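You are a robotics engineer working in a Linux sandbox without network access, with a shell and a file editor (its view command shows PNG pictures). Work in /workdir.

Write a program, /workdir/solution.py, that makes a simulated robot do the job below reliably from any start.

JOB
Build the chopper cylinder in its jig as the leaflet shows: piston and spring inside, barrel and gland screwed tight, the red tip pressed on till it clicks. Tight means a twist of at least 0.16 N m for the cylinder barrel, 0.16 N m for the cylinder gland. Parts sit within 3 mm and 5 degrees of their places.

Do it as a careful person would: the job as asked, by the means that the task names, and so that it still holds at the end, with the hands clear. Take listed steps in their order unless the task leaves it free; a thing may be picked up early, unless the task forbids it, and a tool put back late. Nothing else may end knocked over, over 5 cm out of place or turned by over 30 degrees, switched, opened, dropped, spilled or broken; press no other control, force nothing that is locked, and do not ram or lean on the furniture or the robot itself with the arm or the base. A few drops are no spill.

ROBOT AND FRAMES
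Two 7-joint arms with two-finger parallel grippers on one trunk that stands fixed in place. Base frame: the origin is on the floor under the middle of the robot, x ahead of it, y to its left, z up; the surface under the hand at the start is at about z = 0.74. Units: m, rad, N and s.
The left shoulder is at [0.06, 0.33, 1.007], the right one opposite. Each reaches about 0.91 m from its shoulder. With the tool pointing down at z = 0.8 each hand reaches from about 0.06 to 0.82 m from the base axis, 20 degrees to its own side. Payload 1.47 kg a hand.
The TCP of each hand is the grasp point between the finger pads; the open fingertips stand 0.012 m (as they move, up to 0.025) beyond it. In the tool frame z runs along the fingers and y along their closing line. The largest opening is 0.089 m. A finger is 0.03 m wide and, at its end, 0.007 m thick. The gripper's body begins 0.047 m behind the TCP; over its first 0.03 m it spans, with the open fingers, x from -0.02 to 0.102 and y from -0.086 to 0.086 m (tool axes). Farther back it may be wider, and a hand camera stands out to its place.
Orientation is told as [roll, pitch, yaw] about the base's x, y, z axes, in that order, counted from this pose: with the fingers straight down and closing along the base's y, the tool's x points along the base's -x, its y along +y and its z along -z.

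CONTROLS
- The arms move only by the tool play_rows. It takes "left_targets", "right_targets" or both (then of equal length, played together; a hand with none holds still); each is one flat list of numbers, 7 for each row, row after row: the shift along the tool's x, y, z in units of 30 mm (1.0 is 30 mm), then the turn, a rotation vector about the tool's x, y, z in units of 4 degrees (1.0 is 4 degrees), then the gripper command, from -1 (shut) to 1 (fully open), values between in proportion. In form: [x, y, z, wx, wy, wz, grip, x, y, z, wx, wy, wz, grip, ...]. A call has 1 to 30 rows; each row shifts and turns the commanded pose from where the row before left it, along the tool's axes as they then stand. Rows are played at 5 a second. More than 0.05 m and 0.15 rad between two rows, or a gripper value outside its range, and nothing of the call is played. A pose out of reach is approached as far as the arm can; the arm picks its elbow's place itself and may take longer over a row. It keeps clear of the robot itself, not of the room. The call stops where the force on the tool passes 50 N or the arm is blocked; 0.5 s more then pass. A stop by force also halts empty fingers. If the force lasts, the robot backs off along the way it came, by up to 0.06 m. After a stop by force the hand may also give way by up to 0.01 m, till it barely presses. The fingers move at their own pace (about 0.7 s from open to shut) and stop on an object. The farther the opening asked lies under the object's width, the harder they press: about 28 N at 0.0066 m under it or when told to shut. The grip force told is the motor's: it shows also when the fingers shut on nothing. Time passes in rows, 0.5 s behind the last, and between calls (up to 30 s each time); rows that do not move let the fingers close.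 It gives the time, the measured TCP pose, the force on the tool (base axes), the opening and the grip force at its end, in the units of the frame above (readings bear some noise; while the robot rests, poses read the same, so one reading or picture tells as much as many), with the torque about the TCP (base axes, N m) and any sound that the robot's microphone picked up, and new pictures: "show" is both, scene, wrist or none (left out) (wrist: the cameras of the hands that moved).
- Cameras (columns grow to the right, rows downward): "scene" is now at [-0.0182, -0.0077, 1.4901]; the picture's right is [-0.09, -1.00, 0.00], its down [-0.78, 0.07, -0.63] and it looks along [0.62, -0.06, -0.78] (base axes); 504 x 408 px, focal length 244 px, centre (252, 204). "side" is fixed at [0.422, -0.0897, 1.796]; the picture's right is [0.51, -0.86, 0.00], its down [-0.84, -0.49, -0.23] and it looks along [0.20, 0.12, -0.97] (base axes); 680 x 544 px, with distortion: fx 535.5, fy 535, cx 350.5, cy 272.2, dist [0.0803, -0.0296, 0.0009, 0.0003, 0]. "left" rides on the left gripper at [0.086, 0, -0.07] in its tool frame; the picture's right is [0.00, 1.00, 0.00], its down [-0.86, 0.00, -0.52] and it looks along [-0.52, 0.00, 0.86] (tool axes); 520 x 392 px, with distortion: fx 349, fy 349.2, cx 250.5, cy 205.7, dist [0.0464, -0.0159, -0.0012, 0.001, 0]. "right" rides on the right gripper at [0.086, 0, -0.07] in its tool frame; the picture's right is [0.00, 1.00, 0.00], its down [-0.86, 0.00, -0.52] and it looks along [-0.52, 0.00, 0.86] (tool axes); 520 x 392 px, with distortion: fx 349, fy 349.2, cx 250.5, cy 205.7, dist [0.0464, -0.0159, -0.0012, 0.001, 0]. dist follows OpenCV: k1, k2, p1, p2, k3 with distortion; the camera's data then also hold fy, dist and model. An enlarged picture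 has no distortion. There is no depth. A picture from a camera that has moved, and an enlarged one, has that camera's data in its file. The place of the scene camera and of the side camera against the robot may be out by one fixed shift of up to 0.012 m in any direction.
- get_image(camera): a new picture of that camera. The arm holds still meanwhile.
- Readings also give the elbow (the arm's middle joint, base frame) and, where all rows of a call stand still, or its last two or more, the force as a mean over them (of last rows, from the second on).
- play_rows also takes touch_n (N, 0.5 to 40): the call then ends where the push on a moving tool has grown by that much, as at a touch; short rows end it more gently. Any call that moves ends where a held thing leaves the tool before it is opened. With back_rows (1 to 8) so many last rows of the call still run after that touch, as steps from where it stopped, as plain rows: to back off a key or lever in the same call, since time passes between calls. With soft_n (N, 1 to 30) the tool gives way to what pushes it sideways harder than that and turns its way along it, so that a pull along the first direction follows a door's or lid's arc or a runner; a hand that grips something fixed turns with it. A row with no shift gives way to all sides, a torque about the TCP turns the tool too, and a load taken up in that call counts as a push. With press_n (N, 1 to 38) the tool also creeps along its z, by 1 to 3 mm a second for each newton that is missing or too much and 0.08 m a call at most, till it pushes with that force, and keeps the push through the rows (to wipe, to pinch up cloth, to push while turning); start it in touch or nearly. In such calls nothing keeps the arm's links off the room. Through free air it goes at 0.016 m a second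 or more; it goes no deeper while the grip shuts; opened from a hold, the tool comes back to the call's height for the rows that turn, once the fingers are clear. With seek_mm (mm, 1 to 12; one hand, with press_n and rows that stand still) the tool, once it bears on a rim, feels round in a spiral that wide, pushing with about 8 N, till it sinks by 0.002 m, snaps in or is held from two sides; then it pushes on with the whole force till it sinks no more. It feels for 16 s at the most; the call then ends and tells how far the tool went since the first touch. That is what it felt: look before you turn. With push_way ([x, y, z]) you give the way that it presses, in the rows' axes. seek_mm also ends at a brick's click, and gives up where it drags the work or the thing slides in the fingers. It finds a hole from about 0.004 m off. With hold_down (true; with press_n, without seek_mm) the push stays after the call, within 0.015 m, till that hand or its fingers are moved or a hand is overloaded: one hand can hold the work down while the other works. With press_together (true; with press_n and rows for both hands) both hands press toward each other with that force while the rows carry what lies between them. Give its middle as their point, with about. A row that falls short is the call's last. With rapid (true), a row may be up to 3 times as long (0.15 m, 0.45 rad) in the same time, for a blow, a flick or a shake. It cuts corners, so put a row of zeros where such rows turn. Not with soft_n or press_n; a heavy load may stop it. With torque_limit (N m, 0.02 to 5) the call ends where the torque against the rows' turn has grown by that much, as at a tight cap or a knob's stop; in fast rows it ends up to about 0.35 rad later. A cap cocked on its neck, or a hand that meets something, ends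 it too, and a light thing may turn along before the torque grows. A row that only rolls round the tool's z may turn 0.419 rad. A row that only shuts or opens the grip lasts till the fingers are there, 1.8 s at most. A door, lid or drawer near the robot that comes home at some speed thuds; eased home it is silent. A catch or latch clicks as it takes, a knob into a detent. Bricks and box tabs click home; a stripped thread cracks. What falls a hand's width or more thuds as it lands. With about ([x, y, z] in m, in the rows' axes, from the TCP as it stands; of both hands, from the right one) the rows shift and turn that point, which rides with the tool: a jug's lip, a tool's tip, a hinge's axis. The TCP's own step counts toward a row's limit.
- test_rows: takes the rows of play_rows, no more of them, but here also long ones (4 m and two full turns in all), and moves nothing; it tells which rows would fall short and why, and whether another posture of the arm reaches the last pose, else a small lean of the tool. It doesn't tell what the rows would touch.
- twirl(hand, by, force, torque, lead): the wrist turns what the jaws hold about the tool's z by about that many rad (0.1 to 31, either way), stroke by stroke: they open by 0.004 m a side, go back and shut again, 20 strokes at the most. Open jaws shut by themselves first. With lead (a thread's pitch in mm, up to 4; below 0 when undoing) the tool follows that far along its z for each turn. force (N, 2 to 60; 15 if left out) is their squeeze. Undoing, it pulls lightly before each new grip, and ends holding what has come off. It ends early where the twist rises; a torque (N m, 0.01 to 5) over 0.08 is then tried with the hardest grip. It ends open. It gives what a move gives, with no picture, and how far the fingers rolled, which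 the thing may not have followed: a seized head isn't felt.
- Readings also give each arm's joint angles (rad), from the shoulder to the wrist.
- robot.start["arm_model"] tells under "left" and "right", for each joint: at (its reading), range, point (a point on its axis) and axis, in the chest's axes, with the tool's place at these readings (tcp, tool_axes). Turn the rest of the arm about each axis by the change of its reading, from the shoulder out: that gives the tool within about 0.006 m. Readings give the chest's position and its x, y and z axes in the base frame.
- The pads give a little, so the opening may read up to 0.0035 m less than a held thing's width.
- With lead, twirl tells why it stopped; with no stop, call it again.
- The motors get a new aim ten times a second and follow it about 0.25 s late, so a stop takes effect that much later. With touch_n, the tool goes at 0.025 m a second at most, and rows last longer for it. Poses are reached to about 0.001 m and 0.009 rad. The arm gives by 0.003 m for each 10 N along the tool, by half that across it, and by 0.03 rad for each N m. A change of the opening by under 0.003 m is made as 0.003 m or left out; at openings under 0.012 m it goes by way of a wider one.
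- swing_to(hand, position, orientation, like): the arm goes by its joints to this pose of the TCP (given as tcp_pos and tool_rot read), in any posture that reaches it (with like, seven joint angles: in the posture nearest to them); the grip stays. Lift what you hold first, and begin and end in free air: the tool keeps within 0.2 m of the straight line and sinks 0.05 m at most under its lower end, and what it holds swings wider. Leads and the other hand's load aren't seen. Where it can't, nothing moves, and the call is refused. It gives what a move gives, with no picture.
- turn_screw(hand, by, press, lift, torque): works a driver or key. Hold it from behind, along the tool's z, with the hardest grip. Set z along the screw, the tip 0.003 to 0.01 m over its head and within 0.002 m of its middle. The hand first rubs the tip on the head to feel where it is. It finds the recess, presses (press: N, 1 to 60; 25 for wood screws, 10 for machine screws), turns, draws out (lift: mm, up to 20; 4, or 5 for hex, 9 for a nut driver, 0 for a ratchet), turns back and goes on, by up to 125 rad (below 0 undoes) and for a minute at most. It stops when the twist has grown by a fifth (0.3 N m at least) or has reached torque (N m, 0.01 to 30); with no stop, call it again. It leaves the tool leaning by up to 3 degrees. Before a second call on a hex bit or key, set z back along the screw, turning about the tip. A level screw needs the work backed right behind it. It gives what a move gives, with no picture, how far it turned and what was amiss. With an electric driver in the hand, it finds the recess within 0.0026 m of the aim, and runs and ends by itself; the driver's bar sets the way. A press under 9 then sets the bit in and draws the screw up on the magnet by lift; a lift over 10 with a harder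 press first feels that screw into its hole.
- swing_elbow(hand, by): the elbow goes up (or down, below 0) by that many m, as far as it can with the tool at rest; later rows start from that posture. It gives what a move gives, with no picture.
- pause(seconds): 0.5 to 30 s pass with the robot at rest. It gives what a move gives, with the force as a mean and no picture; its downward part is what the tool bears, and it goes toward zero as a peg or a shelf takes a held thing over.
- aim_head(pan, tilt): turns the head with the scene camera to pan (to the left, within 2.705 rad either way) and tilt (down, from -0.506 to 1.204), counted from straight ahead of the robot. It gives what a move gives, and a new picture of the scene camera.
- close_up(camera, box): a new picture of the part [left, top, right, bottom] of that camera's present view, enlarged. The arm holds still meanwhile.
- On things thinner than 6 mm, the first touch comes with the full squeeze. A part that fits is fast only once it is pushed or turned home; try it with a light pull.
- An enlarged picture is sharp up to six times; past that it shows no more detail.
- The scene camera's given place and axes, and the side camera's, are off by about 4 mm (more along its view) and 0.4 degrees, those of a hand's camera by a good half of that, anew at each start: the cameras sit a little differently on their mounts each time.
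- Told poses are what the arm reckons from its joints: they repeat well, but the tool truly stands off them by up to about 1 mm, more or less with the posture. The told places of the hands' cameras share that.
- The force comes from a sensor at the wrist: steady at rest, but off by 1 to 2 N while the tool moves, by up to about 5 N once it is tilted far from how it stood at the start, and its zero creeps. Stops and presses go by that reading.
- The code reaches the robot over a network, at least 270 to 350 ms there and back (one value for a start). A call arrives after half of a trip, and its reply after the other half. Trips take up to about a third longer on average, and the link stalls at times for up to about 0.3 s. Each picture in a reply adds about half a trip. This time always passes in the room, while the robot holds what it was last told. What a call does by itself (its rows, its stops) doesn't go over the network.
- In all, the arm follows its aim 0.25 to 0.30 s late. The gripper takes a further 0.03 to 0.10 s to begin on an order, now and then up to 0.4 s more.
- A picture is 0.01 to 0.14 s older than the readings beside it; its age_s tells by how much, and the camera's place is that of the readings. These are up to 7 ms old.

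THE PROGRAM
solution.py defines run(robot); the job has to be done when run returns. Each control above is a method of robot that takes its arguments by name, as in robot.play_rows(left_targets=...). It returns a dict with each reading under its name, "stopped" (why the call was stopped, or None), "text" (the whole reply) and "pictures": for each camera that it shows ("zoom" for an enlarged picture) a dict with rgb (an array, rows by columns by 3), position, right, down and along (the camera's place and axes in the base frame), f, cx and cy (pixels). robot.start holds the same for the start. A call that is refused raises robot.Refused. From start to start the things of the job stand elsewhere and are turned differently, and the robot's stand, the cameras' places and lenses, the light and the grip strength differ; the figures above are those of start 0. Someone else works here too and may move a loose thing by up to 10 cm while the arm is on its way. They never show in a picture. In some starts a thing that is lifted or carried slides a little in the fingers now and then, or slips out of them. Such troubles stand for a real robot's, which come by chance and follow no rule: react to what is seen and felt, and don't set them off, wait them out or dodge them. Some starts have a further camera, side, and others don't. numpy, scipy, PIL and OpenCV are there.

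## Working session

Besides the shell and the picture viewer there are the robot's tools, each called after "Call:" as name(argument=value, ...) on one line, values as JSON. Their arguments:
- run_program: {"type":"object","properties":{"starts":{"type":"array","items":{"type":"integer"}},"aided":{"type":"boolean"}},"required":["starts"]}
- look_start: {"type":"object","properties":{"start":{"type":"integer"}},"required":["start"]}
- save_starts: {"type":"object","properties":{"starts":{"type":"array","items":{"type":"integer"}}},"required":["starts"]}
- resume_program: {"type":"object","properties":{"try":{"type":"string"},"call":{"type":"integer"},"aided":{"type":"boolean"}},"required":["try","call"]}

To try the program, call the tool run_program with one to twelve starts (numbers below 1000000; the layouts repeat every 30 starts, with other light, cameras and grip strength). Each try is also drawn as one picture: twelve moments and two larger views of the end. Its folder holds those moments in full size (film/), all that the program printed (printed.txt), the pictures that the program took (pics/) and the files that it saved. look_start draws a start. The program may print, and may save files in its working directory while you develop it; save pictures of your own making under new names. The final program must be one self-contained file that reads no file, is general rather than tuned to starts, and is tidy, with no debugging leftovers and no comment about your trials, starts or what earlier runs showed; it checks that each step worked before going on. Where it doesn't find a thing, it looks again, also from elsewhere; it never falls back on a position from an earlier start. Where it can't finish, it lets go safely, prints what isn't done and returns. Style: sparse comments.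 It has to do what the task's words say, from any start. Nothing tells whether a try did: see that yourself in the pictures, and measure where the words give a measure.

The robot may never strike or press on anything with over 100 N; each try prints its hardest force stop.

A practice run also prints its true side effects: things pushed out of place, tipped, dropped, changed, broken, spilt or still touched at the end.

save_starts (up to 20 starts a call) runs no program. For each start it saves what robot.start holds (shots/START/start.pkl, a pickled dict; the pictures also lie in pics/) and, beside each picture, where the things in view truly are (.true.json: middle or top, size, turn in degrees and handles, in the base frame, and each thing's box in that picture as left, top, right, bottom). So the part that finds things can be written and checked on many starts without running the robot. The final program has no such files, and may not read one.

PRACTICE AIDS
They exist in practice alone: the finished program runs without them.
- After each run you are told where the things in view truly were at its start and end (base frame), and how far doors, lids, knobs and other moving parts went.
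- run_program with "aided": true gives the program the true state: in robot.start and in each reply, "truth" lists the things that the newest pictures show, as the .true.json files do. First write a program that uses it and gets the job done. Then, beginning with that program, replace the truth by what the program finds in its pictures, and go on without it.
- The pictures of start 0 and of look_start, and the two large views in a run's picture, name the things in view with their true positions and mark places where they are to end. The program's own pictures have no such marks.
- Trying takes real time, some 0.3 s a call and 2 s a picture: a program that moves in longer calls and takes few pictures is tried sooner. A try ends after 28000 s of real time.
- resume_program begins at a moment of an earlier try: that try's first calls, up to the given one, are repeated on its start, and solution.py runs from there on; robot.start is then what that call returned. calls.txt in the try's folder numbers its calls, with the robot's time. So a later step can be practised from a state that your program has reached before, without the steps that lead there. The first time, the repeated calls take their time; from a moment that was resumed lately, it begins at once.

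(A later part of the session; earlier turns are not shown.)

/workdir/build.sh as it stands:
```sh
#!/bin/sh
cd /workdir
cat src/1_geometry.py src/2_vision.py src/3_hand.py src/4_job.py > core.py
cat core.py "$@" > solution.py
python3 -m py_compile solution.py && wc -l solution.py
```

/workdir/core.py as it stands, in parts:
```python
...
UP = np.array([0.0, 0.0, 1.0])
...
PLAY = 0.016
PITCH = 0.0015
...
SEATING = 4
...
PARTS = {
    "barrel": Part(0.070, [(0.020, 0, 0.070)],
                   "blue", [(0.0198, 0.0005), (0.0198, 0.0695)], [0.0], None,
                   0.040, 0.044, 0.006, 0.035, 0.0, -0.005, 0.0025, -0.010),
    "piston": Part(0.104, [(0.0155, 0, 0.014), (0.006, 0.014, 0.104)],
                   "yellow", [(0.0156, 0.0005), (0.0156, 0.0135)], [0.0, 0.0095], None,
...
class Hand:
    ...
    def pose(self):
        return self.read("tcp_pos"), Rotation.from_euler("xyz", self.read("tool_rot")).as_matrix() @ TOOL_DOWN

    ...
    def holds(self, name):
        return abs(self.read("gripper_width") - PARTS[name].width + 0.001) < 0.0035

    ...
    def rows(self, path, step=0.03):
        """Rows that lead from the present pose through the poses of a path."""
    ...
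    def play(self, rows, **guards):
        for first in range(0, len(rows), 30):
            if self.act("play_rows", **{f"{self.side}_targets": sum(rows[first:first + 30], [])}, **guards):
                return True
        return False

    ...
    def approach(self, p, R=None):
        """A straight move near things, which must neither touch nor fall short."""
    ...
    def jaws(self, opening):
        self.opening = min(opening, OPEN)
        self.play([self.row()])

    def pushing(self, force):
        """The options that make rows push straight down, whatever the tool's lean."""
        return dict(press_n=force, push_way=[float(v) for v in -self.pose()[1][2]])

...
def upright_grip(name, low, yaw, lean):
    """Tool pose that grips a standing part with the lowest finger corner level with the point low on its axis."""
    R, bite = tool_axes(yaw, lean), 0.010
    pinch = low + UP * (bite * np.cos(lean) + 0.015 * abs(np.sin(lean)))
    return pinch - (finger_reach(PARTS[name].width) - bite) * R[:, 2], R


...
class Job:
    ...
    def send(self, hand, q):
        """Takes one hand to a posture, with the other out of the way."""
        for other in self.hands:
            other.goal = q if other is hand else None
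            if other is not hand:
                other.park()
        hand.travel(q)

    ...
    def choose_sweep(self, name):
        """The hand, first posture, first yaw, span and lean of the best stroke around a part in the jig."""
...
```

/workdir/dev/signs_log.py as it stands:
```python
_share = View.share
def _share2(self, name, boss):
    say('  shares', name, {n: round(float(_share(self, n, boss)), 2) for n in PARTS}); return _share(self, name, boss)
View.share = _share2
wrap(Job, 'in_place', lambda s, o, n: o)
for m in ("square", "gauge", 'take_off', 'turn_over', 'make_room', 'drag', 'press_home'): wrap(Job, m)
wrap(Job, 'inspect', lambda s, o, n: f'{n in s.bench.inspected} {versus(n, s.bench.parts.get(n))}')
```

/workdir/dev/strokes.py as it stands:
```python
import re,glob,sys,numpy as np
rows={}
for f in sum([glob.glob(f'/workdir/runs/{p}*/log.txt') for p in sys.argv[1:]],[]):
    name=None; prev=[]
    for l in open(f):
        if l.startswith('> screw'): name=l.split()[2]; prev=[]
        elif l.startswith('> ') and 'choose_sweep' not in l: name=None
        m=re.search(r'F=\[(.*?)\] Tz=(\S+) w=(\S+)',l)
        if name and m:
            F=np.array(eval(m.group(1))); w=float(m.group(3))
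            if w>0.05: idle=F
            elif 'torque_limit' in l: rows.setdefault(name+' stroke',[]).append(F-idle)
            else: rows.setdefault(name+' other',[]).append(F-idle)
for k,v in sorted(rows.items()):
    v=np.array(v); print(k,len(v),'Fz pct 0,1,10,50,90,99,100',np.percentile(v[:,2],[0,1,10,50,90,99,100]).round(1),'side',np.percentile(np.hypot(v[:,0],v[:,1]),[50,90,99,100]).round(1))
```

Call:
run_program(starts=[21,2,3,5,9,13,16,22,24,27], aided=true)

```text
start 21: the program ran to its end; ended at 570 s after 252 calls; force stops 0; side effects: chopper foot tipped; chopper foot was pushed out of place; picture: runs/035_start21/film.png
truly, at the start (base frame, m): piston with rod middle [0.635, 0.271, 0.792], turned -57.0 degrees; return spring middle [0.747, -0.16, 0.758], turned 133.0 degrees; cylinder barrel middle [0.576, 0.165, 0.76], turned -176.0 degrees; cylinder gland middle [0.63, -0.039, 0.753], turned 136.0 degrees; rod tip middle [0.522, -0.24, 0.749], turned -150.0 degrees; cylinder foot middle [0.723, -0.05, 0.768], turned -90.0 degrees
truly, at the end (base frame, m): piston with rod middle [0.635, 0.271, 0.792], turned -57.0 degrees; return spring middle [0.713, -0.231, 0.758], turned 151.0 degrees; cylinder barrel middle [0.668, -0.216, 0.763], turned -52.0 degrees; cylinder gland middle [0.63, -0.039, 0.753], turned 136.0 degrees; rod tip middle [0.522, -0.24, 0.749], turned -150.0 degrees
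Trying again: the barrel is not where it should be turned.
Trying again: the hand met something on its way.
Trying again: the hand met something on its way.
Trying again: the hand met something on its way.
Trying again: the hand met something on its way.
Trying again: the hand met something on its way.
Trying again: the hand met something on its way.
Stopped: the hand met something on its way. Not done: barrel, piston, spring, gland, tip.

start 2: the program ran to its end; ended at 554 s after 238 calls; force stops 0; side effects: none; picture: runs/035_start2/film.png
truly, at the start (base frame, m): piston with rod middle [0.673, 0.071, 0.792], turned 33.0 degrees; return spring middle [0.695, -0.296, 0.758], turned -95.0 degrees; cylinder barrel middle [0.57, -0.005, 0.76], turned 168.0 degrees; cylinder gland middle [0.763, -0.287, 0.753], turned -124.0 degrees; rod tip middle [0.803, 0.034, 0.749], turned -35.0 degrees
truly, at the end (base frame, m): piston with rod middle [0.68, -0.051, 0.836], turned 35.0 degrees; return spring middle [0.681, -0.052, 0.816], turned -77.0 degrees; cylinder barrel middle [0.68, -0.051, 0.809], turned -142.0 degrees; cylinder gland middle [0.68, -0.051, 0.849], turned -83.0 degrees; rod tip middle [0.68, -0.051, 0.887], turned -45.0 degrees
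The cylinder is built.

start 3: the program ran to its end; ended at 545 s after 235 calls; force stops 0; side effects: none; picture: runs/035_start3/film.png
truly, at the start (base frame, m): piston with rod middle [0.622, 0.267, 0.792], turned -60.0 degrees; return spring middle [0.72, 0.325, 0.758], turned -44.0 degrees; cylinder barrel middle [0.76, 0.175, 0.76], turned -171.0 degrees; cylinder gland middle [0.635, -0.031, 0.753], turned 127.0 degrees; rod tip middle [0.657, -0.145, 0.749], turned 28.0 degrees
truly, at the end (base frame, m): piston with rod middle [0.63, 0.15, 0.836], turned -74.0 degrees; return spring middle [0.63, 0.151, 0.816], turned -41.0 degrees; cylinder barrel middle [0.63, 0.15, 0.809], turned 173.0 degrees; cylinder gland middle [0.63, 0.15, 0.849], turned 163.0 degrees; rod tip middle [0.631, 0.15, 0.887], turned 60.0 degrees
The cylinder is built.

start 5: the program ran to its end; ended at 550 s after 240 calls; force stops 0; side effects: none; picture: runs/035_start5/film.png
truly, at the start (base frame, m): piston with rod middle [0.521, -0.061, 0.792], turned 32.0 degrees; return spring middle [0.64, -0.003, 0.758], turned -152.0 degrees; cylinder barrel middle [0.549, 0.328, 0.76], turned -54.0 degrees; cylinder gland middle [0.589, 0.222, 0.753], turned -2.0 degrees; rod tip middle [0.702, -0.112, 0.749], turned -149.0 degrees; cylinder foot middle [0.674, 0.1, 0.768], turned -90.0 degrees
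truly, at the end (base frame, m): piston with rod middle [0.68, 0.1, 0.836], turned 30.0 degrees; return spring middle [0.68, 0.099, 0.816], turned -135.0 degrees; cylinder barrel middle [0.68, 0.1, 0.809], turned 175.0 degrees; cylinder gland middle [0.68, 0.1, 0.849], turned 6.0 degrees; rod tip middle [0.68, 0.1, 0.886], turned -121.0 degrees
The cylinder is built.

start 9: the program ran to its end; ended at 844 s after 337 calls; force stops 0; side effects: none; picture: runs/035_start9/film.png
truly, at the start (base frame, m): piston with rod middle [0.5, 0.047, 0.792], turned 127.0 degrees; return spring middle [0.722, -0.003, 0.758], turned -125.0 degrees; cylinder barrel middle [0.688, 0.19, 0.76], turned -114.0 degrees; cylinder gland middle [0.712, -0.121, 0.753], turned 44.0 degrees; rod tip middle [0.736, 0.1, 0.749], turned -124.0 degrees; cylinder foot middle [0.623, 0.05, 0.768], turned -90.0 degrees
truly, at the end (base frame, m): piston with rod middle [0.629, 0.05, 0.836], turned 142.0 degrees; return spring middle [0.631, 0.051, 0.816], turned -168.0 degrees; cylinder barrel middle [0.63, 0.05, 0.809], turned -167.0 degrees; cylinder gland middle [0.63, 0.05, 0.849], turned 71.0 degrees; rod tip middle [0.629, 0.05, 0.886], turned -129.0 degrees
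Trying again: the barrel does not take the thread.
The cylinder is built.

start 13: the program ran to its end; ended at 634 s after 281 calls; force stops 0; side effects: none; picture: runs/035_start13/film.png
truly, at the start (base frame, m): piston with rod middle [0.626, 0.163, 0.792], turned 122.0 degrees; return spring middle [0.708, -0.109, 0.758], turned -52.0 degrees; cylinder barrel middle [0.771, 0.024, 0.76], turned 39.0 degrees; cylinder gland middle [0.495, -0.267, 0.753], turned -128.0 degrees; rod tip middle [0.552, 0.076, 0.749], turned 72.0 degrees; cylinder foot middle [0.623, 0.0, 0.768], turned -90.0 degrees
truly, at the end (base frame, m): piston with rod middle [0.63, 0.0, 0.836], turned 90.0 degrees; return spring middle [0.632, 0.001, 0.816], turned -41.0 degrees; cylinder barrel middle [0.63, 0.0, 0.809], turned 131.0 degrees; cylinder gland middle [0.63, 0.0, 0.849], turned -43.0 degrees; rod tip middle [0.63, 0.0, 0.887], turned 24.0 degrees
Trying again: the barrel slipped out of the fingers.
The cylinder is built.

start 16: the program ran to its end; ended at 535 s after 236 calls; force stops 0; side effects: none; picture: runs/035_start16/film.png
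truly, at the start (base frame, m): piston with rod middle [0.478, 0.052, 0.792], turned 150.0 degrees; return spring middle [0.689, -0.002, 0.758], turned -46.0 degrees; cylinder barrel middle [0.584, 0.048, 0.76], turned 42.0 degrees; cylinder gland middle [0.555, -0.103, 0.753], turned 90.0 degrees; rod tip middle [0.763, -0.029, 0.749], turned -6.0 degrees; cylinder foot middle [0.624, 0.15, 0.768], turned -90.0 degrees
truly, at the end (base frame, m): piston with rod middle [0.63, 0.149, 0.836], turned 151.0 degrees; return spring middle [0.631, 0.149, 0.816], turned -61.0 degrees; cylinder barrel middle [0.63, 0.15, 0.809], turned -103.0 degrees; cylinder gland middle [0.63, 0.15, 0.849], turned 96.0 degrees; rod tip middle [0.63, 0.149, 0.886], turned 44.0 degrees
The cylinder is built.

start 22: the program ran to its end; ended at 741 s after 335 calls; force stops 0; side effects: none; picture: runs/035_start22/film.png
truly, at the start (base frame, m): piston with rod middle [0.677, 0.257, 0.792], turned 175.0 degrees; return spring middle [0.504, -0.091, 0.758], turned -168.0 degrees; cylinder barrel middle [0.566, 0.239, 0.76], turned -128.0 degrees; cylinder gland middle [0.737, -0.049, 0.753], turned -150.0 degrees; rod tip middle [0.634, -0.144, 0.749], turned 153.0 degrees; cylinder foot middle [0.623, 0.0, 0.768], turned -90.0 degrees
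truly, at the end (base frame, m): piston with rod middle [0.63, 0.0, 0.836], turned 151.0 degrees; return spring middle [0.629, 0.0, 0.816], turned -152.0 degrees; cylinder barrel middle [0.63, 0.0, 0.809], turned -26.0 degrees; cylinder gland middle [0.63, 0.0, 0.849], turned -3.0 degrees; rod tip middle [0.63, 0.0, 0.886], turned 143.0 degrees
Trying again: the gland slipped out of the fingers.
Trying again: the gland slipped out of the fingers.
Trying again: the gland slipped out of the fingers.
The cylinder is built.

start 24: the program ran to its end; ended at 535 s after 224 calls; force stops 0; side effects: none; picture: runs/035_start24/film.png
truly, at the start (base frame, m): piston with rod middle [0.679, 0.161, 0.792], turned -69.0 degrees; return spring middle [0.558, -0.162, 0.758], turned 146.0 degrees; cylinder barrel middle [0.746, -0.032, 0.76], turned 113.0 degrees; cylinder gland middle [0.481, 0.065, 0.753], turned -77.0 degrees; rod tip middle [0.54, -0.115, 0.749], turned -82.0 degrees; cylinder foot middle [0.623, -0.05, 0.768], turned -90.0 degrees
truly, at the end (base frame, m): piston with rod middle [0.63, -0.05, 0.836], turned -82.0 degrees; return spring middle [0.629, -0.048, 0.816], turned 170.0 degrees; cylinder barrel middle [0.63, -0.05, 0.809], turned 155.0 degrees; cylinder gland middle [0.63, -0.05, 0.849], turned -67.0 degrees; rod tip middle [0.63, -0.05, 0.887], turned -121.0 degrees
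The cylinder is built.

start 27: the program ran to its end; ended at 721 s after 320 calls; force stops 0; side effects: none; picture: runs/035_start27/film.png
truly, at the start (base frame, m): piston with rod middle [0.531, 0.06, 0.792], turned -123.0 degrees; return spring middle [0.718, 0.214, 0.758], turned 35.0 degrees; cylinder barrel middle [0.53, 0.248, 0.76], turned 70.0 degrees; cylinder gland middle [0.474, -0.033, 0.753], turned 90.0 degrees; rod tip middle [0.561, -0.188, 0.749], turned 96.0 degrees; cylinder foot middle [0.624, 0.1, 0.768], turned -90.0 degrees
truly, at the end (base frame, m): piston with rod middle [0.63, 0.1, 0.836], turned -140.0 degrees; return spring middle [0.631, 0.101, 0.816], turned 20.0 degrees; cylinder barrel middle [0.63, 0.1, 0.809], turned -76.0 degrees; cylinder gland middle [0.63, 0.1, 0.849], turned 100.0 degrees; rod tip middle [0.63, 0.1, 0.887], turned 73.0 degrees
Trying again: the tip has not clicked home.
The cylinder is built.
```

```bash
cd /workdir; n=$(grep -n "> pick barrel" runs/035_start21/log.txt | head -1 | cut -d: -f1); tail -n +$n runs/035_start21/log.txt | cut -c1-260 | head -110; python3 dev/strokes.py 035
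```

```text
> pick barrel
> choose_grip barrel
< choose_grip barrel (0.9s) left yaw 184.0 lean 18.0 q [0.22 0.71 0.03 1.23 0.08 1.51 0.29]
      [35] 67.5 swing r n=0  p=[0.2485, -0.5483, 0.9976] F=[-0.1, 0.3, -0.2] Tz=-0.01 w=0.0889 
      [36] 70.9 swing l n=0  p=[0.6159, 0.1708, 0.8892] F=[0.9, -0.1, 0.2] Tz=-0.01 w=0.0889 
> look left barrel
      [37] picture left look left barrel
< look left barrel (0.1s) True true [0.576, 0.165, 0.76] tilt 90 yaw -176.0 err_mm [1.3 0.2 0. ] axis [1.   0.08 0.  ]
      [38] 73.5 play_ l n=1  p=[0.6158, 0.1695, 0.8891] F=[0.7, 0.0, -0.2] Tz=-0.01 w=0.0562 
      [39] 77.4 play_ l n=3 {'touch_n': 5} p=[0.5932, 0.1689, 0.8187] F=[0.1, 0.6, -0.1] Tz=0.02 w=0.0562 
> measure left barrel
      [40] picture left measure left barrel
< measure left barrel (0.1s) True true [0.576, 0.165, 0.76] tilt 90 yaw -176.0 err_mm [1.3 0.2 0. ] axis [1.   0.07 0.  ]
      [41] 80.9 play_ l n=2 {'touch_n': 5} p=[0.5805, 0.1655, 0.7695] F=[-0.1, -0.1, -0.1] Tz=0.0 w=0.0562 
      [42] 82.7 play_ l n=1  p=[0.5805, 0.1655, 0.7697] F=[-0.3, 0.1, 0.2] Tz=-0.01 w=0.0396 
      [43] 84.5 play_ l n=4  p=[0.58, 0.166, 0.8887] F=[0.1, 0.0, -1.1] Tz=0.0 w=0.0396 
> insert left
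      [44] 88.0 swing l n=0  p=[0.7222, -0.0461, 0.898] F=[0.2, -0.2, -0.8] Tz=0.0 w=0.0396 
      [45] 91.2 play_ l n=2 {'touch_n': 5} p=[0.7219, -0.0455, 0.8421] F=[0.1, -0.2, -0.6] Tz=0.02 w=0.0396 
> gauge left
      [46] 92.6 play_ l n=1 {'touch_n': 5} p=[0.7158, -0.056, 0.8381] F=[0.2, 0.5, -0.7] Tz=-0.07 w=0.0396 
      [47] 95.6 play_ l n=13 {'touch_n': 2} p=[0.7161, -0.0558, 0.8231] F=[0.6, -0.4, 0.5] Tz=-0.01 w=0.0396 stopped in row 11 (left hand): the force on the tool changed by as much as was asked; the commanded pose now lies on the row's line, as far along as t
      [48] 96.8 play_ l n=1  p=[0.7155, -0.0567, 0.8338] F=[0.3, 0.2, -1.1] Tz=-0.06 w=0.0396 
      [49] 99.2 play_ l n=7 {'touch_n': 3} p=[0.7226, -0.0455, 0.8342] F=[0.3, -0.5, -0.7] Tz=0.03 w=0.0396 
      [50] 100.8 play_ l n=4 {'touch_n': 3} p=[0.7212, -0.0456, 0.8275] F=[0.3, -0.2, -0.9] Tz=0.0 w=0.0396 
      [51] 103.7 play_ l n=9 {'touch_n': 3} p=[0.7224, -0.0462, 0.813] F=[0.0, -0.2, 0.3] Tz=0.02 w=0.0396 stopped in row 9 (left hand): the force on the tool changed by as much as was asked; the commanded pose now lies on the row's line, as far along as th
> turn_over left
      [52] 106.5 play_ l n=9  p=[0.7215, -0.0459, 0.8988] F=[0.0, 0.3, -1.1] Tz=-0.04 w=0.0396 
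< insert left (0.1s) False
> put_down left
      [53] 109.1 swing l n=0  p=[0.6623, -0.0807, 0.8933] F=[0.5, 0.4, -1.0] Tz=-0.05 w=0.0396 
      [54] 111.4 swing l n=0  p=[0.4824, -0.0035, 0.8906] F=[0.6, 0.3, -0.9] Tz=0.02 w=0.0396 
      [55] 116.2 play_ l n=4 {'touch_n': 5} p=[0.4834, -0.0024, 0.7937] F=[0.0, 0.0, -1.0] Tz=0.01 w=0.0396 
      [56] 119.7 play_ l n=18 {'touch_n': 3} p=[0.4834, -0.0029, 0.771] F=[0.5, 0.0, 0.1] Tz=0.0 w=0.0396 stopped in row 14 (left hand): the force on the tool changed by as much as was asked; the commanded pose now lies on the row's line, as far along as t
      [57] 121.0 play_ l n=1  p=[0.4834, -0.0029, 0.771] F=[0.2, 0.0, -0.1] Tz=-0.01 w=0.0554 
      [58] 123.3 play_ l n=7  p=[0.4957, -0.0155, 0.9375] F=[-0.1, 0.6, -0.7] Tz=0.01 w=0.0554 
> pick barrel
> choose_grip barrel
< choose_grip barrel (0.5s) right yaw 315.0 lean 18.0 q [ 0.92  0.3  -0.07  1.9  -0.35  0.99 -1.3 ]
      [59] 126.6 swing l n=0  p=[0.2479, 0.5483, 0.9969] F=[0.4, -0.2, 0.2] Tz=-0.01 w=0.0554 
      [60] 130.2 swing r n=0  p=[0.4507, 0.0295, 0.8899] F=[0.2, 0.2, 0.0] Tz=-0.03 w=0.0889 
> look right barrel
      [61] picture right look right barrel
< look right barrel (0.4s) True true [0.489, 0.009, 0.76] tilt 90 yaw 45.0 err_mm [-1.2 -1.   0. ] axis [-0.7   0.71  0.  ]
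> choose_grip barrel
< choose_grip barrel (0.6s) right yaw 315.0 lean 18.0 q [ 0.93  0.34 -0.08  1.85 -0.34  1.   -1.3 ]
      [62] 132.8 swing r n=0  p=[0.4582, 0.0375, 0.8899] F=[0.5, 0.3, -0.1] Tz=-0.03 w=0.0889 
> look right barrel
      [63] picture right look right barrel
< look right barrel (0.5s) True true [0.489, 0.009, 0.76] tilt 90 yaw 45.0 err_mm [-1.2 -0.8  0. ] axis [-0.7   0.71  0.  ]
      [64] 135.2 play_ r n=1  p=[0.458, 0.0374, 0.8899] F=[0.4, 0.1, 0.2] Tz=-0.02 w=0.0562 
      [65] 139.2 play_ r n=3 {'touch_n': 5} p=[0.4743, 0.022, 0.8184] F=[0.1, 0.4, 0.0] Tz=-0.02 w=0.0562 
> measure right barrel
      [66] picture right measure right barrel
< measure right barrel (0.1s) True true [0.489, 0.009, 0.76] tilt 90 yaw 45.0 err_mm [-1.2 -1.   0. ] axis [-0.7   0.71  0.  ]
      [67] 142.7 play_ r n=2 {'touch_n': 5} p=[0.4858, 0.0097, 0.7691] F=[0.3, 0.3, 0.2] Tz=-0.03 w=0.0562 
      [68] 144.8 play_ r n=1  p=[0.4858, 0.0101, 0.7696] F=[0.4, -0.1, 0.0] Tz=-0.04 w=0.0396 
      [69] 146.5 play_ r n=4  p=[0.4854, 0.009, 0.8893] F=[0.1, 0.4, -0.8] Tz=-0.05 w=0.0396 
> insert right
      [70] 150.3 swing r n=0  p=[0.7218, -0.0567, 0.8975] F=[0.6, 0.2, -1.0] Tz=0.0 w=0.0392 
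      [71] 153.5 play_ r n=2 {'touch_n': 5} p=[0.7213, -0.0555, 0.8422] F=[0.8, 0.0, -0.6] Tz=0.05 w=0.0392 
> gauge right
      [72] 154.9 play_ r n=1 {'touch_n': 5} p=[0.7282, -0.0667, 0.8386] F=[0.6, 0.0, -0.5] Tz=0.04 w=0.0392 
      [73] 157.8 play_ r n=13 {'touch_n': 2} p=[0.7286, -0.0666, 0.8224] F=[0.7, 0.0, 0.4] Tz=0.01 w=0.0392 stopped in row 10 (right hand): the force on the tool changed by as much as was asked; the commanded pose now lies on the row's line, as far along as 
      [74] 158.9 play_ r n=1  p=[0.7277, -0.0669, 0.8333] F=[0.4, 0.2, -0.8] Tz=-0.01 w=0.0392 
      [75] 161.3 play_ r n=7 {'touch_n': 3} p=[0.7217, -0.0555, 0.8337] F=[0.5, -0.1, -0.7] Tz=0.02 w=0.0392 
      [76] 163.0 play_ r n=4 {'touch_n': 3} p=[0.7218, -0.056, 0.8264] F=[0.6, 0.1, -0.4] Tz=0.02 w=0.0392 
      [77] 165.1 play_ r n=9 {'touch_n': 3} p=[0.722, -0.0554, 0.817] F=[0.8, 0.4, 0.6] Tz=0.03 w=0.0392 stopped in row 7 (right hand): the force on the tool changed by as much as was asked; the commanded pose now lies on the row's line, as far along as t
      [78] 166.5 play_ r n=1  p=[0.7219, -0.0556, 0.817] F=[0.6, 0.1, 0.2] Tz=0.02 w=0.0565 
      [79] 169.2 play_ r n=9  p=[0.7216, -0.0561, 0.8976] F=[0.6, 0.0, 0.2] Tz=0.02 w=0.0565 
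< insert right (0.1s) True
> screw barrel
> choose_sweep barrel
< choose_sweep barrel (0.4s) right [-97. 120. -12.] q [ 0.28  0.94  0.07  0.82  0.14  1.29 -1.15]
      [80] 171.9 swing r n=0  p=[0.8167, -0.0774, 0.9298] F=[0.2, 0.3, -0.2] Tz=-0.03 w=0.0565 
      [81] 174.2 swing r n=0  p=[0.7277, -0.0693, 0.916] F=[0.0, 0.4, -0.1] Tz=-0.01 w=0.0565 
      [82] 175.3 play_ r n=1  p=[0.7278, -0.0692, 0.9162] F=[0.1, 0.2, -0.1] Tz=-0.01 w=0.0565 
      [83] 179.0 play_ r n=3 {'touch_n': 5} p=[0.7296, -0.0537, 0.8475] F=[0.0, 0.0, 0.0] Tz=0.0 w=0.0565 
      [84] 181.1 play_ r n=1  p=[0.7296, -0.0537, 0.8473] F=[0.2, 0.2, 0.2] Tz=0.01 w=0.0396 
      [85] 187.1 play_ r n=16 {'torque_limit': 0.1, 'press_n': 4} p=[0.7275, -0.049, 0.8468] F=[0.2, 1.7, 3.7] Tz=0.02 w=0.0396 
      [86] 188.5 play_ r n=1  p=[0.7272, -0.0499, 0.843] F=[0.2, 0.3, 0.1] Tz=-0.02 w=0.0562 
      [87] 192.7 play_ r n=16  p=[0.7295, -0.0546, 0.8471] F=[0.0, 0.4, 0.0] Tz=-0.01 w=0.0562 
      [88] 194.8 play_ r n=1  p=[0.7297, -0.0543, 0.8474] F=[-0.1, 0.2, 0.2] Tz=-0.02 w=0.04 
      [89] 200.9 play_ r n=16 {'torque_limit': 0.1, 'press_n': 4} p=[0.7274, -0.0482, 0.847] F=[-1.3, 0.9, 4.3] Tz=0.02 w=0.04 
      [90] 202.6 play_ r n=1  p=[0.7274, -0.0481, 0.8469] F=[-0.1, 0.3, 0.2] Tz=0.0 w=0.0562 
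      [91] 206.8 play_ r n=16  p=[0.7293, -0.0563, 0.8443] F=[-0.1, 0.3, 0.0] Tz=-0.01 w=0.0562 
      [92] 208.1 play_ r n=1  p=[0.7291, -0.0562, 0.8442] F=[-0.3, 0.4, 0.2] Tz=-0.01 w=0.0396 
      [93] 213.1 play_ r n=16 {'torque_limit': 0.1, 'press_n': 4} p=[0.7265, -0.0477, 0.844] F=[-2.9, 1.2, 3.6] Tz=-0.03 w=0.0396 
      [94] 214.9 play_ r n=1  p=[0.7262, -0.0477, 0.844] F=[0.4, 0.3, 0.1] Tz=-0.02 w=0.0562 
      [95] 219.1 play_ r n=16  p=[0.7305, -0.0567, 0.8439] F=[0.2, 0.2, 0.0] Tz=-0.01 w=0.0562 
      [96] 221.2 play_ r n=1  p=[0.7305, -0.0565, 0.844] F=[-2.7, 0.0, 1.0] Tz=-0.02 w=0.0396 
      [97] 227.3 play_ r n=16 {'torque_limit': 0.1, 'press_n': 4} p=[0.7271, -0.0481, 0.8441] F=[-3.5, 0.6, 4.7] Tz=0.01 w=0.0396 
      [98] 229.0 play_ r n=1  p=[0.7272, -0.0482, 0.8443] F=[0.1, 0.4, 0.1] Tz=-0.03 w=0.0562 
      [99] 233.2 play_ r n=16  p=[0.73, -0.0565, 0.8441] F=[-0.2, 0.7, -0.2] Tz=0.0 w=0.0562 
      [100] 235.0 play_ r n=1  p=[0.7297, -0.0567, 0.8434] F=[-0.3, 0.3, 0.2] Tz=0.0 w=0.04 
      [101] 240.3 play_ r n=16 {'torque_limit': 0.1, 'press_n': 4} p=[0.7269, -0.0471, 0.8434] F=[-4.2, 0.6, 3.9] Tz=-0.02 w=0.04 
      [102] 242.0 play_ r n=1  p=[0.7268, -0.0471, 0.8436] F=[0.1, 0.3, 0.2] Tz=-0.02 w=0.0562 
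      [103] 246.1 play_ r n=16  p=[0.7308, -0.0567, 0.8428] F=[0.0, 0.3, 0.3] Tz=-0.01 w=0.0562 
      [104] 248.1 play_ r n=1  p=[0.7304, -0.0565, 0.8426] F=[-0.7, 0.2, 0.1] Tz=-0.02 w=0.0396 
      [105] 250.8 play_ r n=16 {'torque_limit': 0.1, 'press_n': 4} p=[0.7333, -0.0591, 0.8512] F=[0.0, -0.5, -0.3] Tz=0.01 w=0.0 stopped in row 8 (right hand): the torque grew by the amount asked; the commanded pose is now the measured one
      [106] 252.6 play_ r n=1  p=[0.7322, -0.057, 0.8492] F=[0.2, 0.4, -0.1] Tz=-0.02 w=0.0565 
      [107] 254.7 play_ r n=6  p=[0.7295, -0.0549, 0.848] F=[0.2, 0.4, -0.2] Tz=0.0 w=0.0565 
      [108] 256.2 play_ r n=1  p=[0.7296, -0.0551, 0.8479] F=[0.1, 0.3, 0.0] Tz=0.0 w=0.0 
! screw: the barrel is not where it should be turned
> let_go 
      [109] 257.5 play_ r n=1  p=[0.7296, -0.055, 0.8479] F=[0.2, 0.4, -0.1] Tz=0.0 w=0.0079 
      [110] 262.3 play_ r n=4 {'touch_n': 8} p=[0.7262, -0.0734, 0.9377] F=[0.0, 0.4, 0.1] Tz=-0.02 w=0.0079 
> in_place barrel
      [111] 264.4 swing r n=0  p=[0.7203, -0.0574, 0.9534] F=[0.1, 0.6, 0.3] Tz=-0.02 w=0.0079 
      [112] picture right in_place barrel
barrel other 146 Fz pct 0,1,10,50,90,99,100 [-0.5 -0.4 -0.1  0.2  4.   5.   5. ] side [0.7 2.8 4.6 6.9]
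barrel stroke 91 Fz pct 0,1,10,50,90,99,100 [-0.6 -0.1  0.5  3.7  5.   6.2  6.3] side [1.7 3.7 4.9 5.4]
gland other 128 Fz pct 0,1,10,50,90,99,100 [-0.4 -0.4 -0.1  0.4  3.5  4.8  5.3] side [1.3 3.2 4.7 5.6]
gland stroke 74 Fz pct 0,1,10,50,90,99,100 [-0.3 -0.2  0.6  3.9  4.8  5.3  5.3] side [2.3 3.7 4.3 4.5]
```

View /workdir/runs/035_start21/film.png

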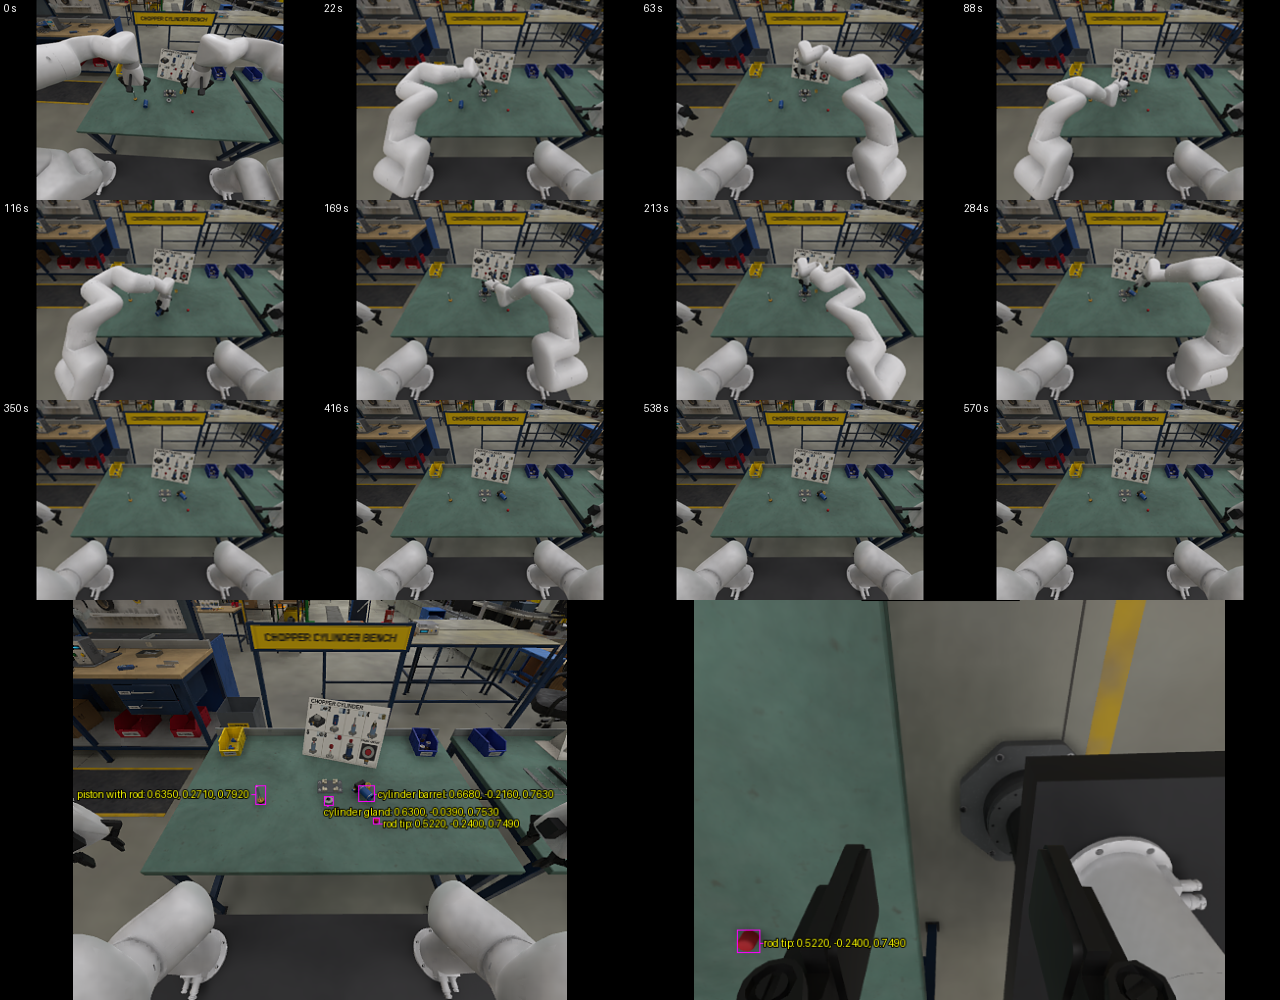

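```bash
cd /workdir; cat > dev/manystrokes.py <<'EOF'
def _many(self, name):
    part = PARTS[name]
    hand, q, yaw, span, lean = self.choose_sweep(name)
    low = hand.boss + UP * (part.seat + part.bare - 0.002)
    def at(a): return upright_grip(name, low - UP * PITCH * a / (2 * np.pi), yaw - a, lean)
    def angle():
        x = hand.pose()[1][:, 0]
        return (yaw - np.arctan2(-x[1], -x[0]) + 1.0) % (2 * np.pi) - 1.0
    def arc(goal): return hand.rows([at(a) for a in np.linspace(angle(), goal, int(abs(goal - angle()) / 0.135) + 2)[1:]])
    self.send(hand, q); hand.jaws(part.width + PLAY); hand.approach(*at(0))
    for k in range(100):
        hand.jaws(0)
        back = k >= 4 and k % 2
        hand.play(arc(0 if back else span), torque_limit=0.1, **hand.pushing(SEATING))
        if not hand.holds(name):
            print('LOST at stroke', k, 'lean', np.degrees(lean).round()); break
        hand.jaws(part.width + PLAY)
        if k < 4: hand.play(arc(0))
    else:
        print('kept for 100 strokes, lean', np.degrees(lean).round())
    raise RuntimeError('test over')
Job.screw = _many
EOF
./build.sh dev/dbg.py dev/signs_log.py dev/manystrokes.py
```

```text
1535 solution.py
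```

Call:
run_program(starts=[21,13,1,22,8,24,2,3,4,6,10,12], aided=true)

```text
start 21: the program ran to its end; ended at 1045 s after 390 calls; force stops 0; side effects: none; picture: runs/036_start21/film.png
truly, at the start (base frame, m): piston with rod middle [0.635, 0.271, 0.792], turned -57.0 degrees; return spring middle [0.747, -0.16, 0.758], turned 133.0 degrees; cylinder barrel middle [0.576, 0.165, 0.76], turned -176.0 degrees; cylinder gland middle [0.63, -0.039, 0.753], turned 136.0 degrees; rod tip middle [0.522, -0.24, 0.749], turned -150.0 degrees; cylinder foot middle [0.723, -0.05, 0.768], turned -90.0 degrees
truly, at the end (base frame, m): piston with rod middle [0.635, 0.271, 0.792], turned -57.0 degrees; return spring middle [0.747, -0.16, 0.758], turned 133.0 degrees; cylinder barrel middle [0.732, -0.05, 0.813], turned 49.0 degrees; cylinder gland middle [0.63, -0.039, 0.753], turned 136.0 degrees; rod tip middle [0.522, -0.24, 0.749], turned -150.0 degrees
kept for 100 strokes, lean -12.0
Stopped: test over. Not done: barrel, piston, spring, gland, tip.

start 13: the program ran to its end; ended at 1138 s after 392 calls; force stops 0; side effects: none; picture: runs/036_start13/film.png
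truly, at the start (base frame, m): piston with rod middle [0.626, 0.163, 0.792], turned 122.0 degrees; return spring middle [0.708, -0.109, 0.758], turned -52.0 degrees; cylinder barrel middle [0.771, 0.024, 0.76], turned 39.0 degrees; cylinder gland middle [0.495, -0.267, 0.753], turned -128.0 degrees; rod tip middle [0.552, 0.076, 0.749], turned 72.0 degrees; cylinder foot middle [0.623, 0.0, 0.768], turned -90.0 degrees
truly, at the end (base frame, m): piston with rod middle [0.626, 0.163, 0.792], turned 122.0 degrees; return spring middle [0.708, -0.109, 0.758], turned -52.0 degrees; cylinder barrel middle [0.63, 0.0, 0.811], turned -123.0 degrees; cylinder gland middle [0.495, -0.267, 0.753], turned -128.0 degrees; rod tip middle [0.552, 0.076, 0.749], turned 72.0 degrees
kept for 100 strokes, lean 0.0
Stopped: test over. Not done: barrel, piston, spring, gland, tip.

start 1: the program ran to its end; ended at 1164 s after 406 calls; force stops 0; side effects: none; picture: runs/036_start1/film.png
truly, at the start (base frame, m): piston with rod middle [0.54, 0.318, 0.792], turned -147.0 degrees; return spring middle [0.522, 0.096, 0.758], turned -89.0 degrees; cylinder barrel middle [0.721, 0.212, 0.76], turned -52.0 degrees; cylinder gland middle [0.724, -0.06, 0.753], turned 8.0 degrees; rod tip middle [0.613, -0.089, 0.749], turned -11.0 degrees; cylinder foot middle [0.623, 0.1, 0.768], turned -90.0 degrees
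truly, at the end (base frame, m): piston with rod middle [0.54, 0.318, 0.792], turned -147.0 degrees; return spring middle [0.522, 0.096, 0.758], turned -89.0 degrees; cylinder barrel middle [0.63, 0.1, 0.812], turned -42.0 degrees; cylinder gland middle [0.724, -0.06, 0.753], turned 8.0 degrees; rod tip middle [0.613, -0.089, 0.749], turned -11.0 degrees
Trying again: the barrel slipped out of the fingers.
kept for 100 strokes, lean 0.0
Stopped: test over. Not done: barrel, piston, spring, gland, tip.

start 22: the program ran to its end; ended at 959 s after 327 calls; force stops 0; side effects: chopper foot tipped; chopper foot was pushed out of place; picture: runs/036_start22/film.png
truly, at the start (base frame, m): piston with rod middle [0.677, 0.257, 0.792], turned 175.0 degrees; return spring middle [0.504, -0.091, 0.758], turned -168.0 degrees; cylinder barrel middle [0.566, 0.239, 0.76], turned -128.0 degrees; cylinder gland middle [0.737, -0.049, 0.753], turned -150.0 degrees; rod tip middle [0.634, -0.144, 0.749], turned 153.0 degrees; cylinder foot middle [0.623, 0.0, 0.768], turned -90.0 degrees
truly, at the end (base frame, m): piston with rod middle [0.677, 0.257, 0.792], turned 175.0 degrees; return spring middle [0.504, -0.091, 0.758], turned -168.0 degrees; cylinder barrel middle [0.672, 0.048, 0.781], turned 137.0 degrees; cylinder gland middle [0.737, -0.049, 0.753], turned -150.0 degrees; rod tip middle [0.634, -0.144, 0.749], turned 153.0 degrees
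LOST at stroke 87 lean 0.0
Stopped: test over. Not done: barrel, piston, spring, gland, tip.

start 8: the program ran to its end; ended at 845 s after 388 calls; force stops 0; side effects: none; picture: runs/036_start8/film.png
truly, at the start (base frame, m): piston with rod middle [0.756, -0.189, 0.792], turned -66.0 degrees; return spring middle [0.497, -0.136, 0.758], turned -43.0 degrees; cylinder barrel middle [0.558, 0.193, 0.76], turned -142.0 degrees; cylinder gland middle [0.571, -0.164, 0.753], turned -158.0 degrees; rod tip middle [0.437, 0.028, 0.749], turned -107.0 degrees; cylinder foot middle [0.623, 0.0, 0.768], turned -90.0 degrees
truly, at the end (base frame, m): piston with rod middle [0.756, -0.189, 0.792], turned -66.0 degrees; return spring middle [0.497, -0.136, 0.758], turned -43.0 degrees; cylinder barrel middle [0.624, 0.0, 0.814], turned -146.0 degrees; cylinder gland middle [0.571, -0.164, 0.753], turned -158.0 degrees; rod tip middle [0.437, 0.028, 0.749], turned -107.0 degrees
kept for 100 strokes, lean 0.0
Stopped: test over. Not done: barrel, piston, spring, gland, tip.

start 24: the program ran to its end; ended at 856 s after 368 calls; force stops 0; side effects: none; picture: runs/036_start24/film.png
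truly, at the start (base frame, m): piston with rod middle [0.679, 0.161, 0.792], turned -69.0 degrees; return spring middle [0.558, -0.162, 0.758], turned 146.0 degrees; cylinder barrel middle [0.746, -0.032, 0.76], turned 113.0 degrees; cylinder gland middle [0.481, 0.065, 0.753], turned -77.0 degrees; rod tip middle [0.54, -0.115, 0.749], turned -82.0 degrees; cylinder foot middle [0.623, -0.05, 0.768], turned -90.0 degrees
truly, at the end (base frame, m): piston with rod middle [0.679, 0.161, 0.792], turned -69.0 degrees; return spring middle [0.558, -0.162, 0.758], turned 146.0 degrees; cylinder barrel middle [0.634, -0.046, 0.815], turned -102.0 degrees; cylinder gland middle [0.481, 0.065, 0.753], turned -77.0 degrees; rod tip middle [0.54, -0.115, 0.749], turned -82.0 degrees
kept for 100 strokes, lean 0.0
Stopped: test over. Not done: barrel, piston, spring, gland, tip.

start 2: the program ran to its end; ended at 1088 s after 363 calls; force stops 0; side effects: none; picture: runs/036_start2/film.png
truly, at the start (base frame, m): piston with rod middle [0.673, 0.071, 0.792], turned 33.0 degrees; return spring middle [0.695, -0.296, 0.758], turned -95.0 degrees; cylinder barrel middle [0.57, -0.005, 0.76], turned 168.0 degrees; cylinder gland middle [0.763, -0.287, 0.753], turned -124.0 degrees; rod tip middle [0.803, 0.034, 0.749], turned -35.0 degrees
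truly, at the end (base frame, m): piston with rod middle [0.673, 0.071, 0.792], turned 33.0 degrees; return spring middle [0.695, -0.296, 0.758], turned -95.0 degrees; cylinder barrel middle [0.68, -0.048, 0.812], turned -25.0 degrees; cylinder gland middle [0.763, -0.287, 0.753], turned -124.0 degrees; rod tip middle [0.803, 0.034, 0.749], turned -35.0 degrees
kept for 100 strokes, lean 0.0
Stopped: test over. Not done: barrel, piston, spring, gland, tip.

start 3: the program ran to its end; ended at 1091 s after 366 calls; force stops 0; side effects: none; picture: runs/036_start3/film.png
truly, at the start (base frame, m): piston with rod middle [0.622, 0.267, 0.792], turned -60.0 degrees; return spring middle [0.72, 0.325, 0.758], turned -44.0 degrees; cylinder barrel middle [0.76, 0.175, 0.76], turned -171.0 degrees; cylinder gland middle [0.635, -0.031, 0.753], turned 127.0 degrees; rod tip middle [0.657, -0.145, 0.749], turned 28.0 degrees
truly, at the end (base frame, m): piston with rod middle [0.622, 0.267, 0.792], turned -60.0 degrees; return spring middle [0.72, 0.325, 0.758], turned -44.0 degrees; cylinder barrel middle [0.632, 0.148, 0.812], turned -63.0 degrees; cylinder gland middle [0.635, -0.031, 0.753], turned 127.0 degrees; rod tip middle [0.657, -0.145, 0.749], turned 28.0 degrees
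kept for 100 strokes, lean 0.0
Stopped: test over. Not done: barrel, piston, spring, gland, tip.

start 4: the program ran to its end; ended at 1079 s after 364 calls; force stops 0; side effects: none; picture: runs/036_start4/film.png
truly, at the start (base frame, m): piston with rod middle [0.631, 0.191, 0.792], turned 42.0 degrees; return spring middle [0.633, -0.162, 0.758], turned -132.0 degrees; cylinder barrel middle [0.426, 0.122, 0.76], turned 47.0 degrees; cylinder gland middle [0.737, -0.018, 0.753], turned -67.0 degrees; rod tip middle [0.525, -0.155, 0.749], turned -3.0 degrees; cylinder foot middle [0.624, 0.05, 0.768], turned -90.0 degrees
truly, at the end (base frame, m): piston with rod middle [0.631, 0.191, 0.792], turned 42.0 degrees; return spring middle [0.633, -0.162, 0.758], turned -132.0 degrees; cylinder barrel middle [0.628, 0.052, 0.815], turned 172.0 degrees; cylinder gland middle [0.737, -0.018, 0.753], turned -67.0 degrees; rod tip middle [0.525, -0.155, 0.749], turned -3.0 degrees
kept for 100 strokes, lean 0.0
Stopped: test over. Not done: barrel, piston, spring, gland, tip.

start 6: the program ran to its end; ended at 1118 s after 366 calls; force stops 0; side effects: none; picture: runs/036_start6/film.png
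truly, at the start (base frame, m): piston with rod middle [0.505, 0.075, 0.792], turned 47.0 degrees; return spring middle [0.596, 0.229, 0.758], turned -76.0 degrees; cylinder barrel middle [0.519, 0.01, 0.76], turned 8.0 degrees; cylinder gland middle [0.611, 0.157, 0.753], turned 173.0 degrees; rod tip middle [0.652, -0.049, 0.749], turned 133.0 degrees; cylinder foot middle [0.624, 0.05, 0.768], turned -90.0 degrees; leaflet middle [0.834, -0.029, 0.873], turned -82.0 degrees
truly, at the end (base frame, m): piston with rod middle [0.505, 0.075, 0.792], turned 47.0 degrees; return spring middle [0.596, 0.229, 0.758], turned -76.0 degrees; cylinder barrel middle [0.63, 0.05, 0.811], turned -7.0 degrees; cylinder gland middle [0.611, 0.157, 0.753], turned 173.0 degrees; rod tip middle [0.652, -0.049, 0.749], turned 133.0 degrees
kept for 100 strokes, lean 0.0
Stopped: test over. Not done: barrel, piston, spring, gland, tip.

start 10: the program ran to its end; ended at 1160 s after 389 calls; force stops 0; side effects: none; picture: runs/036_start10/film.png
truly, at the start (base frame, m): piston with rod middle [0.783, 0.104, 0.792], turned -10.0 degrees; return spring middle [0.577, -0.177, 0.758], turned -51.0 degrees; cylinder barrel middle [0.43, 0.157, 0.76], turned -159.0 degrees; cylinder gland middle [0.759, -0.193, 0.753], turned 146.0 degrees; rod tip middle [0.54, -0.104, 0.749], turned 175.0 degrees; cylinder foot middle [0.624, 0.05, 0.768], turned -90.0 degrees
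truly, at the end (base frame, m): piston with rod middle [0.783, 0.104, 0.792], turned -10.0 degrees; return spring middle [0.577, -0.177, 0.758], turned -51.0 degrees; cylinder barrel middle [0.63, 0.049, 0.812], turned -35.0 degrees; cylinder gland middle [0.759, -0.193, 0.753], turned 146.0 degrees; rod tip middle [0.54, -0.104, 0.749], turned 175.0 degrees
kept for 100 strokes, lean 0.0
Stopped: test over. Not done: barrel, piston, spring, gland, tip.

start 12: the program ran to its end; ended at 1043 s after 364 calls; force stops 0; side effects: none; picture: runs/036_start12/film.png
truly, at the start (base frame, m): piston with rod middle [0.519, 0.044, 0.792], turned -78.0 degrees; return spring middle [0.733, 0.176, 0.758], turned -41.0 degrees; cylinder barrel middle [0.753, 0.085, 0.76], turned 72.0 degrees; cylinder gland middle [0.468, 0.173, 0.753], turned 30.0 degrees; rod tip middle [0.641, -0.114, 0.749], turned 120.0 degrees; cylinder foot middle [0.623, 0.15, 0.768], turned -90.0 degrees
truly, at the end (base frame, m): piston with rod middle [0.519, 0.044, 0.792], turned -78.0 degrees; return spring middle [0.733, 0.176, 0.758], turned -41.0 degrees; cylinder barrel middle [0.631, 0.149, 0.809], turned -94.0 degrees; cylinder gland middle [0.468, 0.173, 0.753], turned 30.0 degrees; rod tip middle [0.641, -0.114, 0.749], turned 120.0 degrees
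kept for 100 strokes, lean 0.0
Stopped: test over. Not done: barrel, piston, spring, gland, tip.
```

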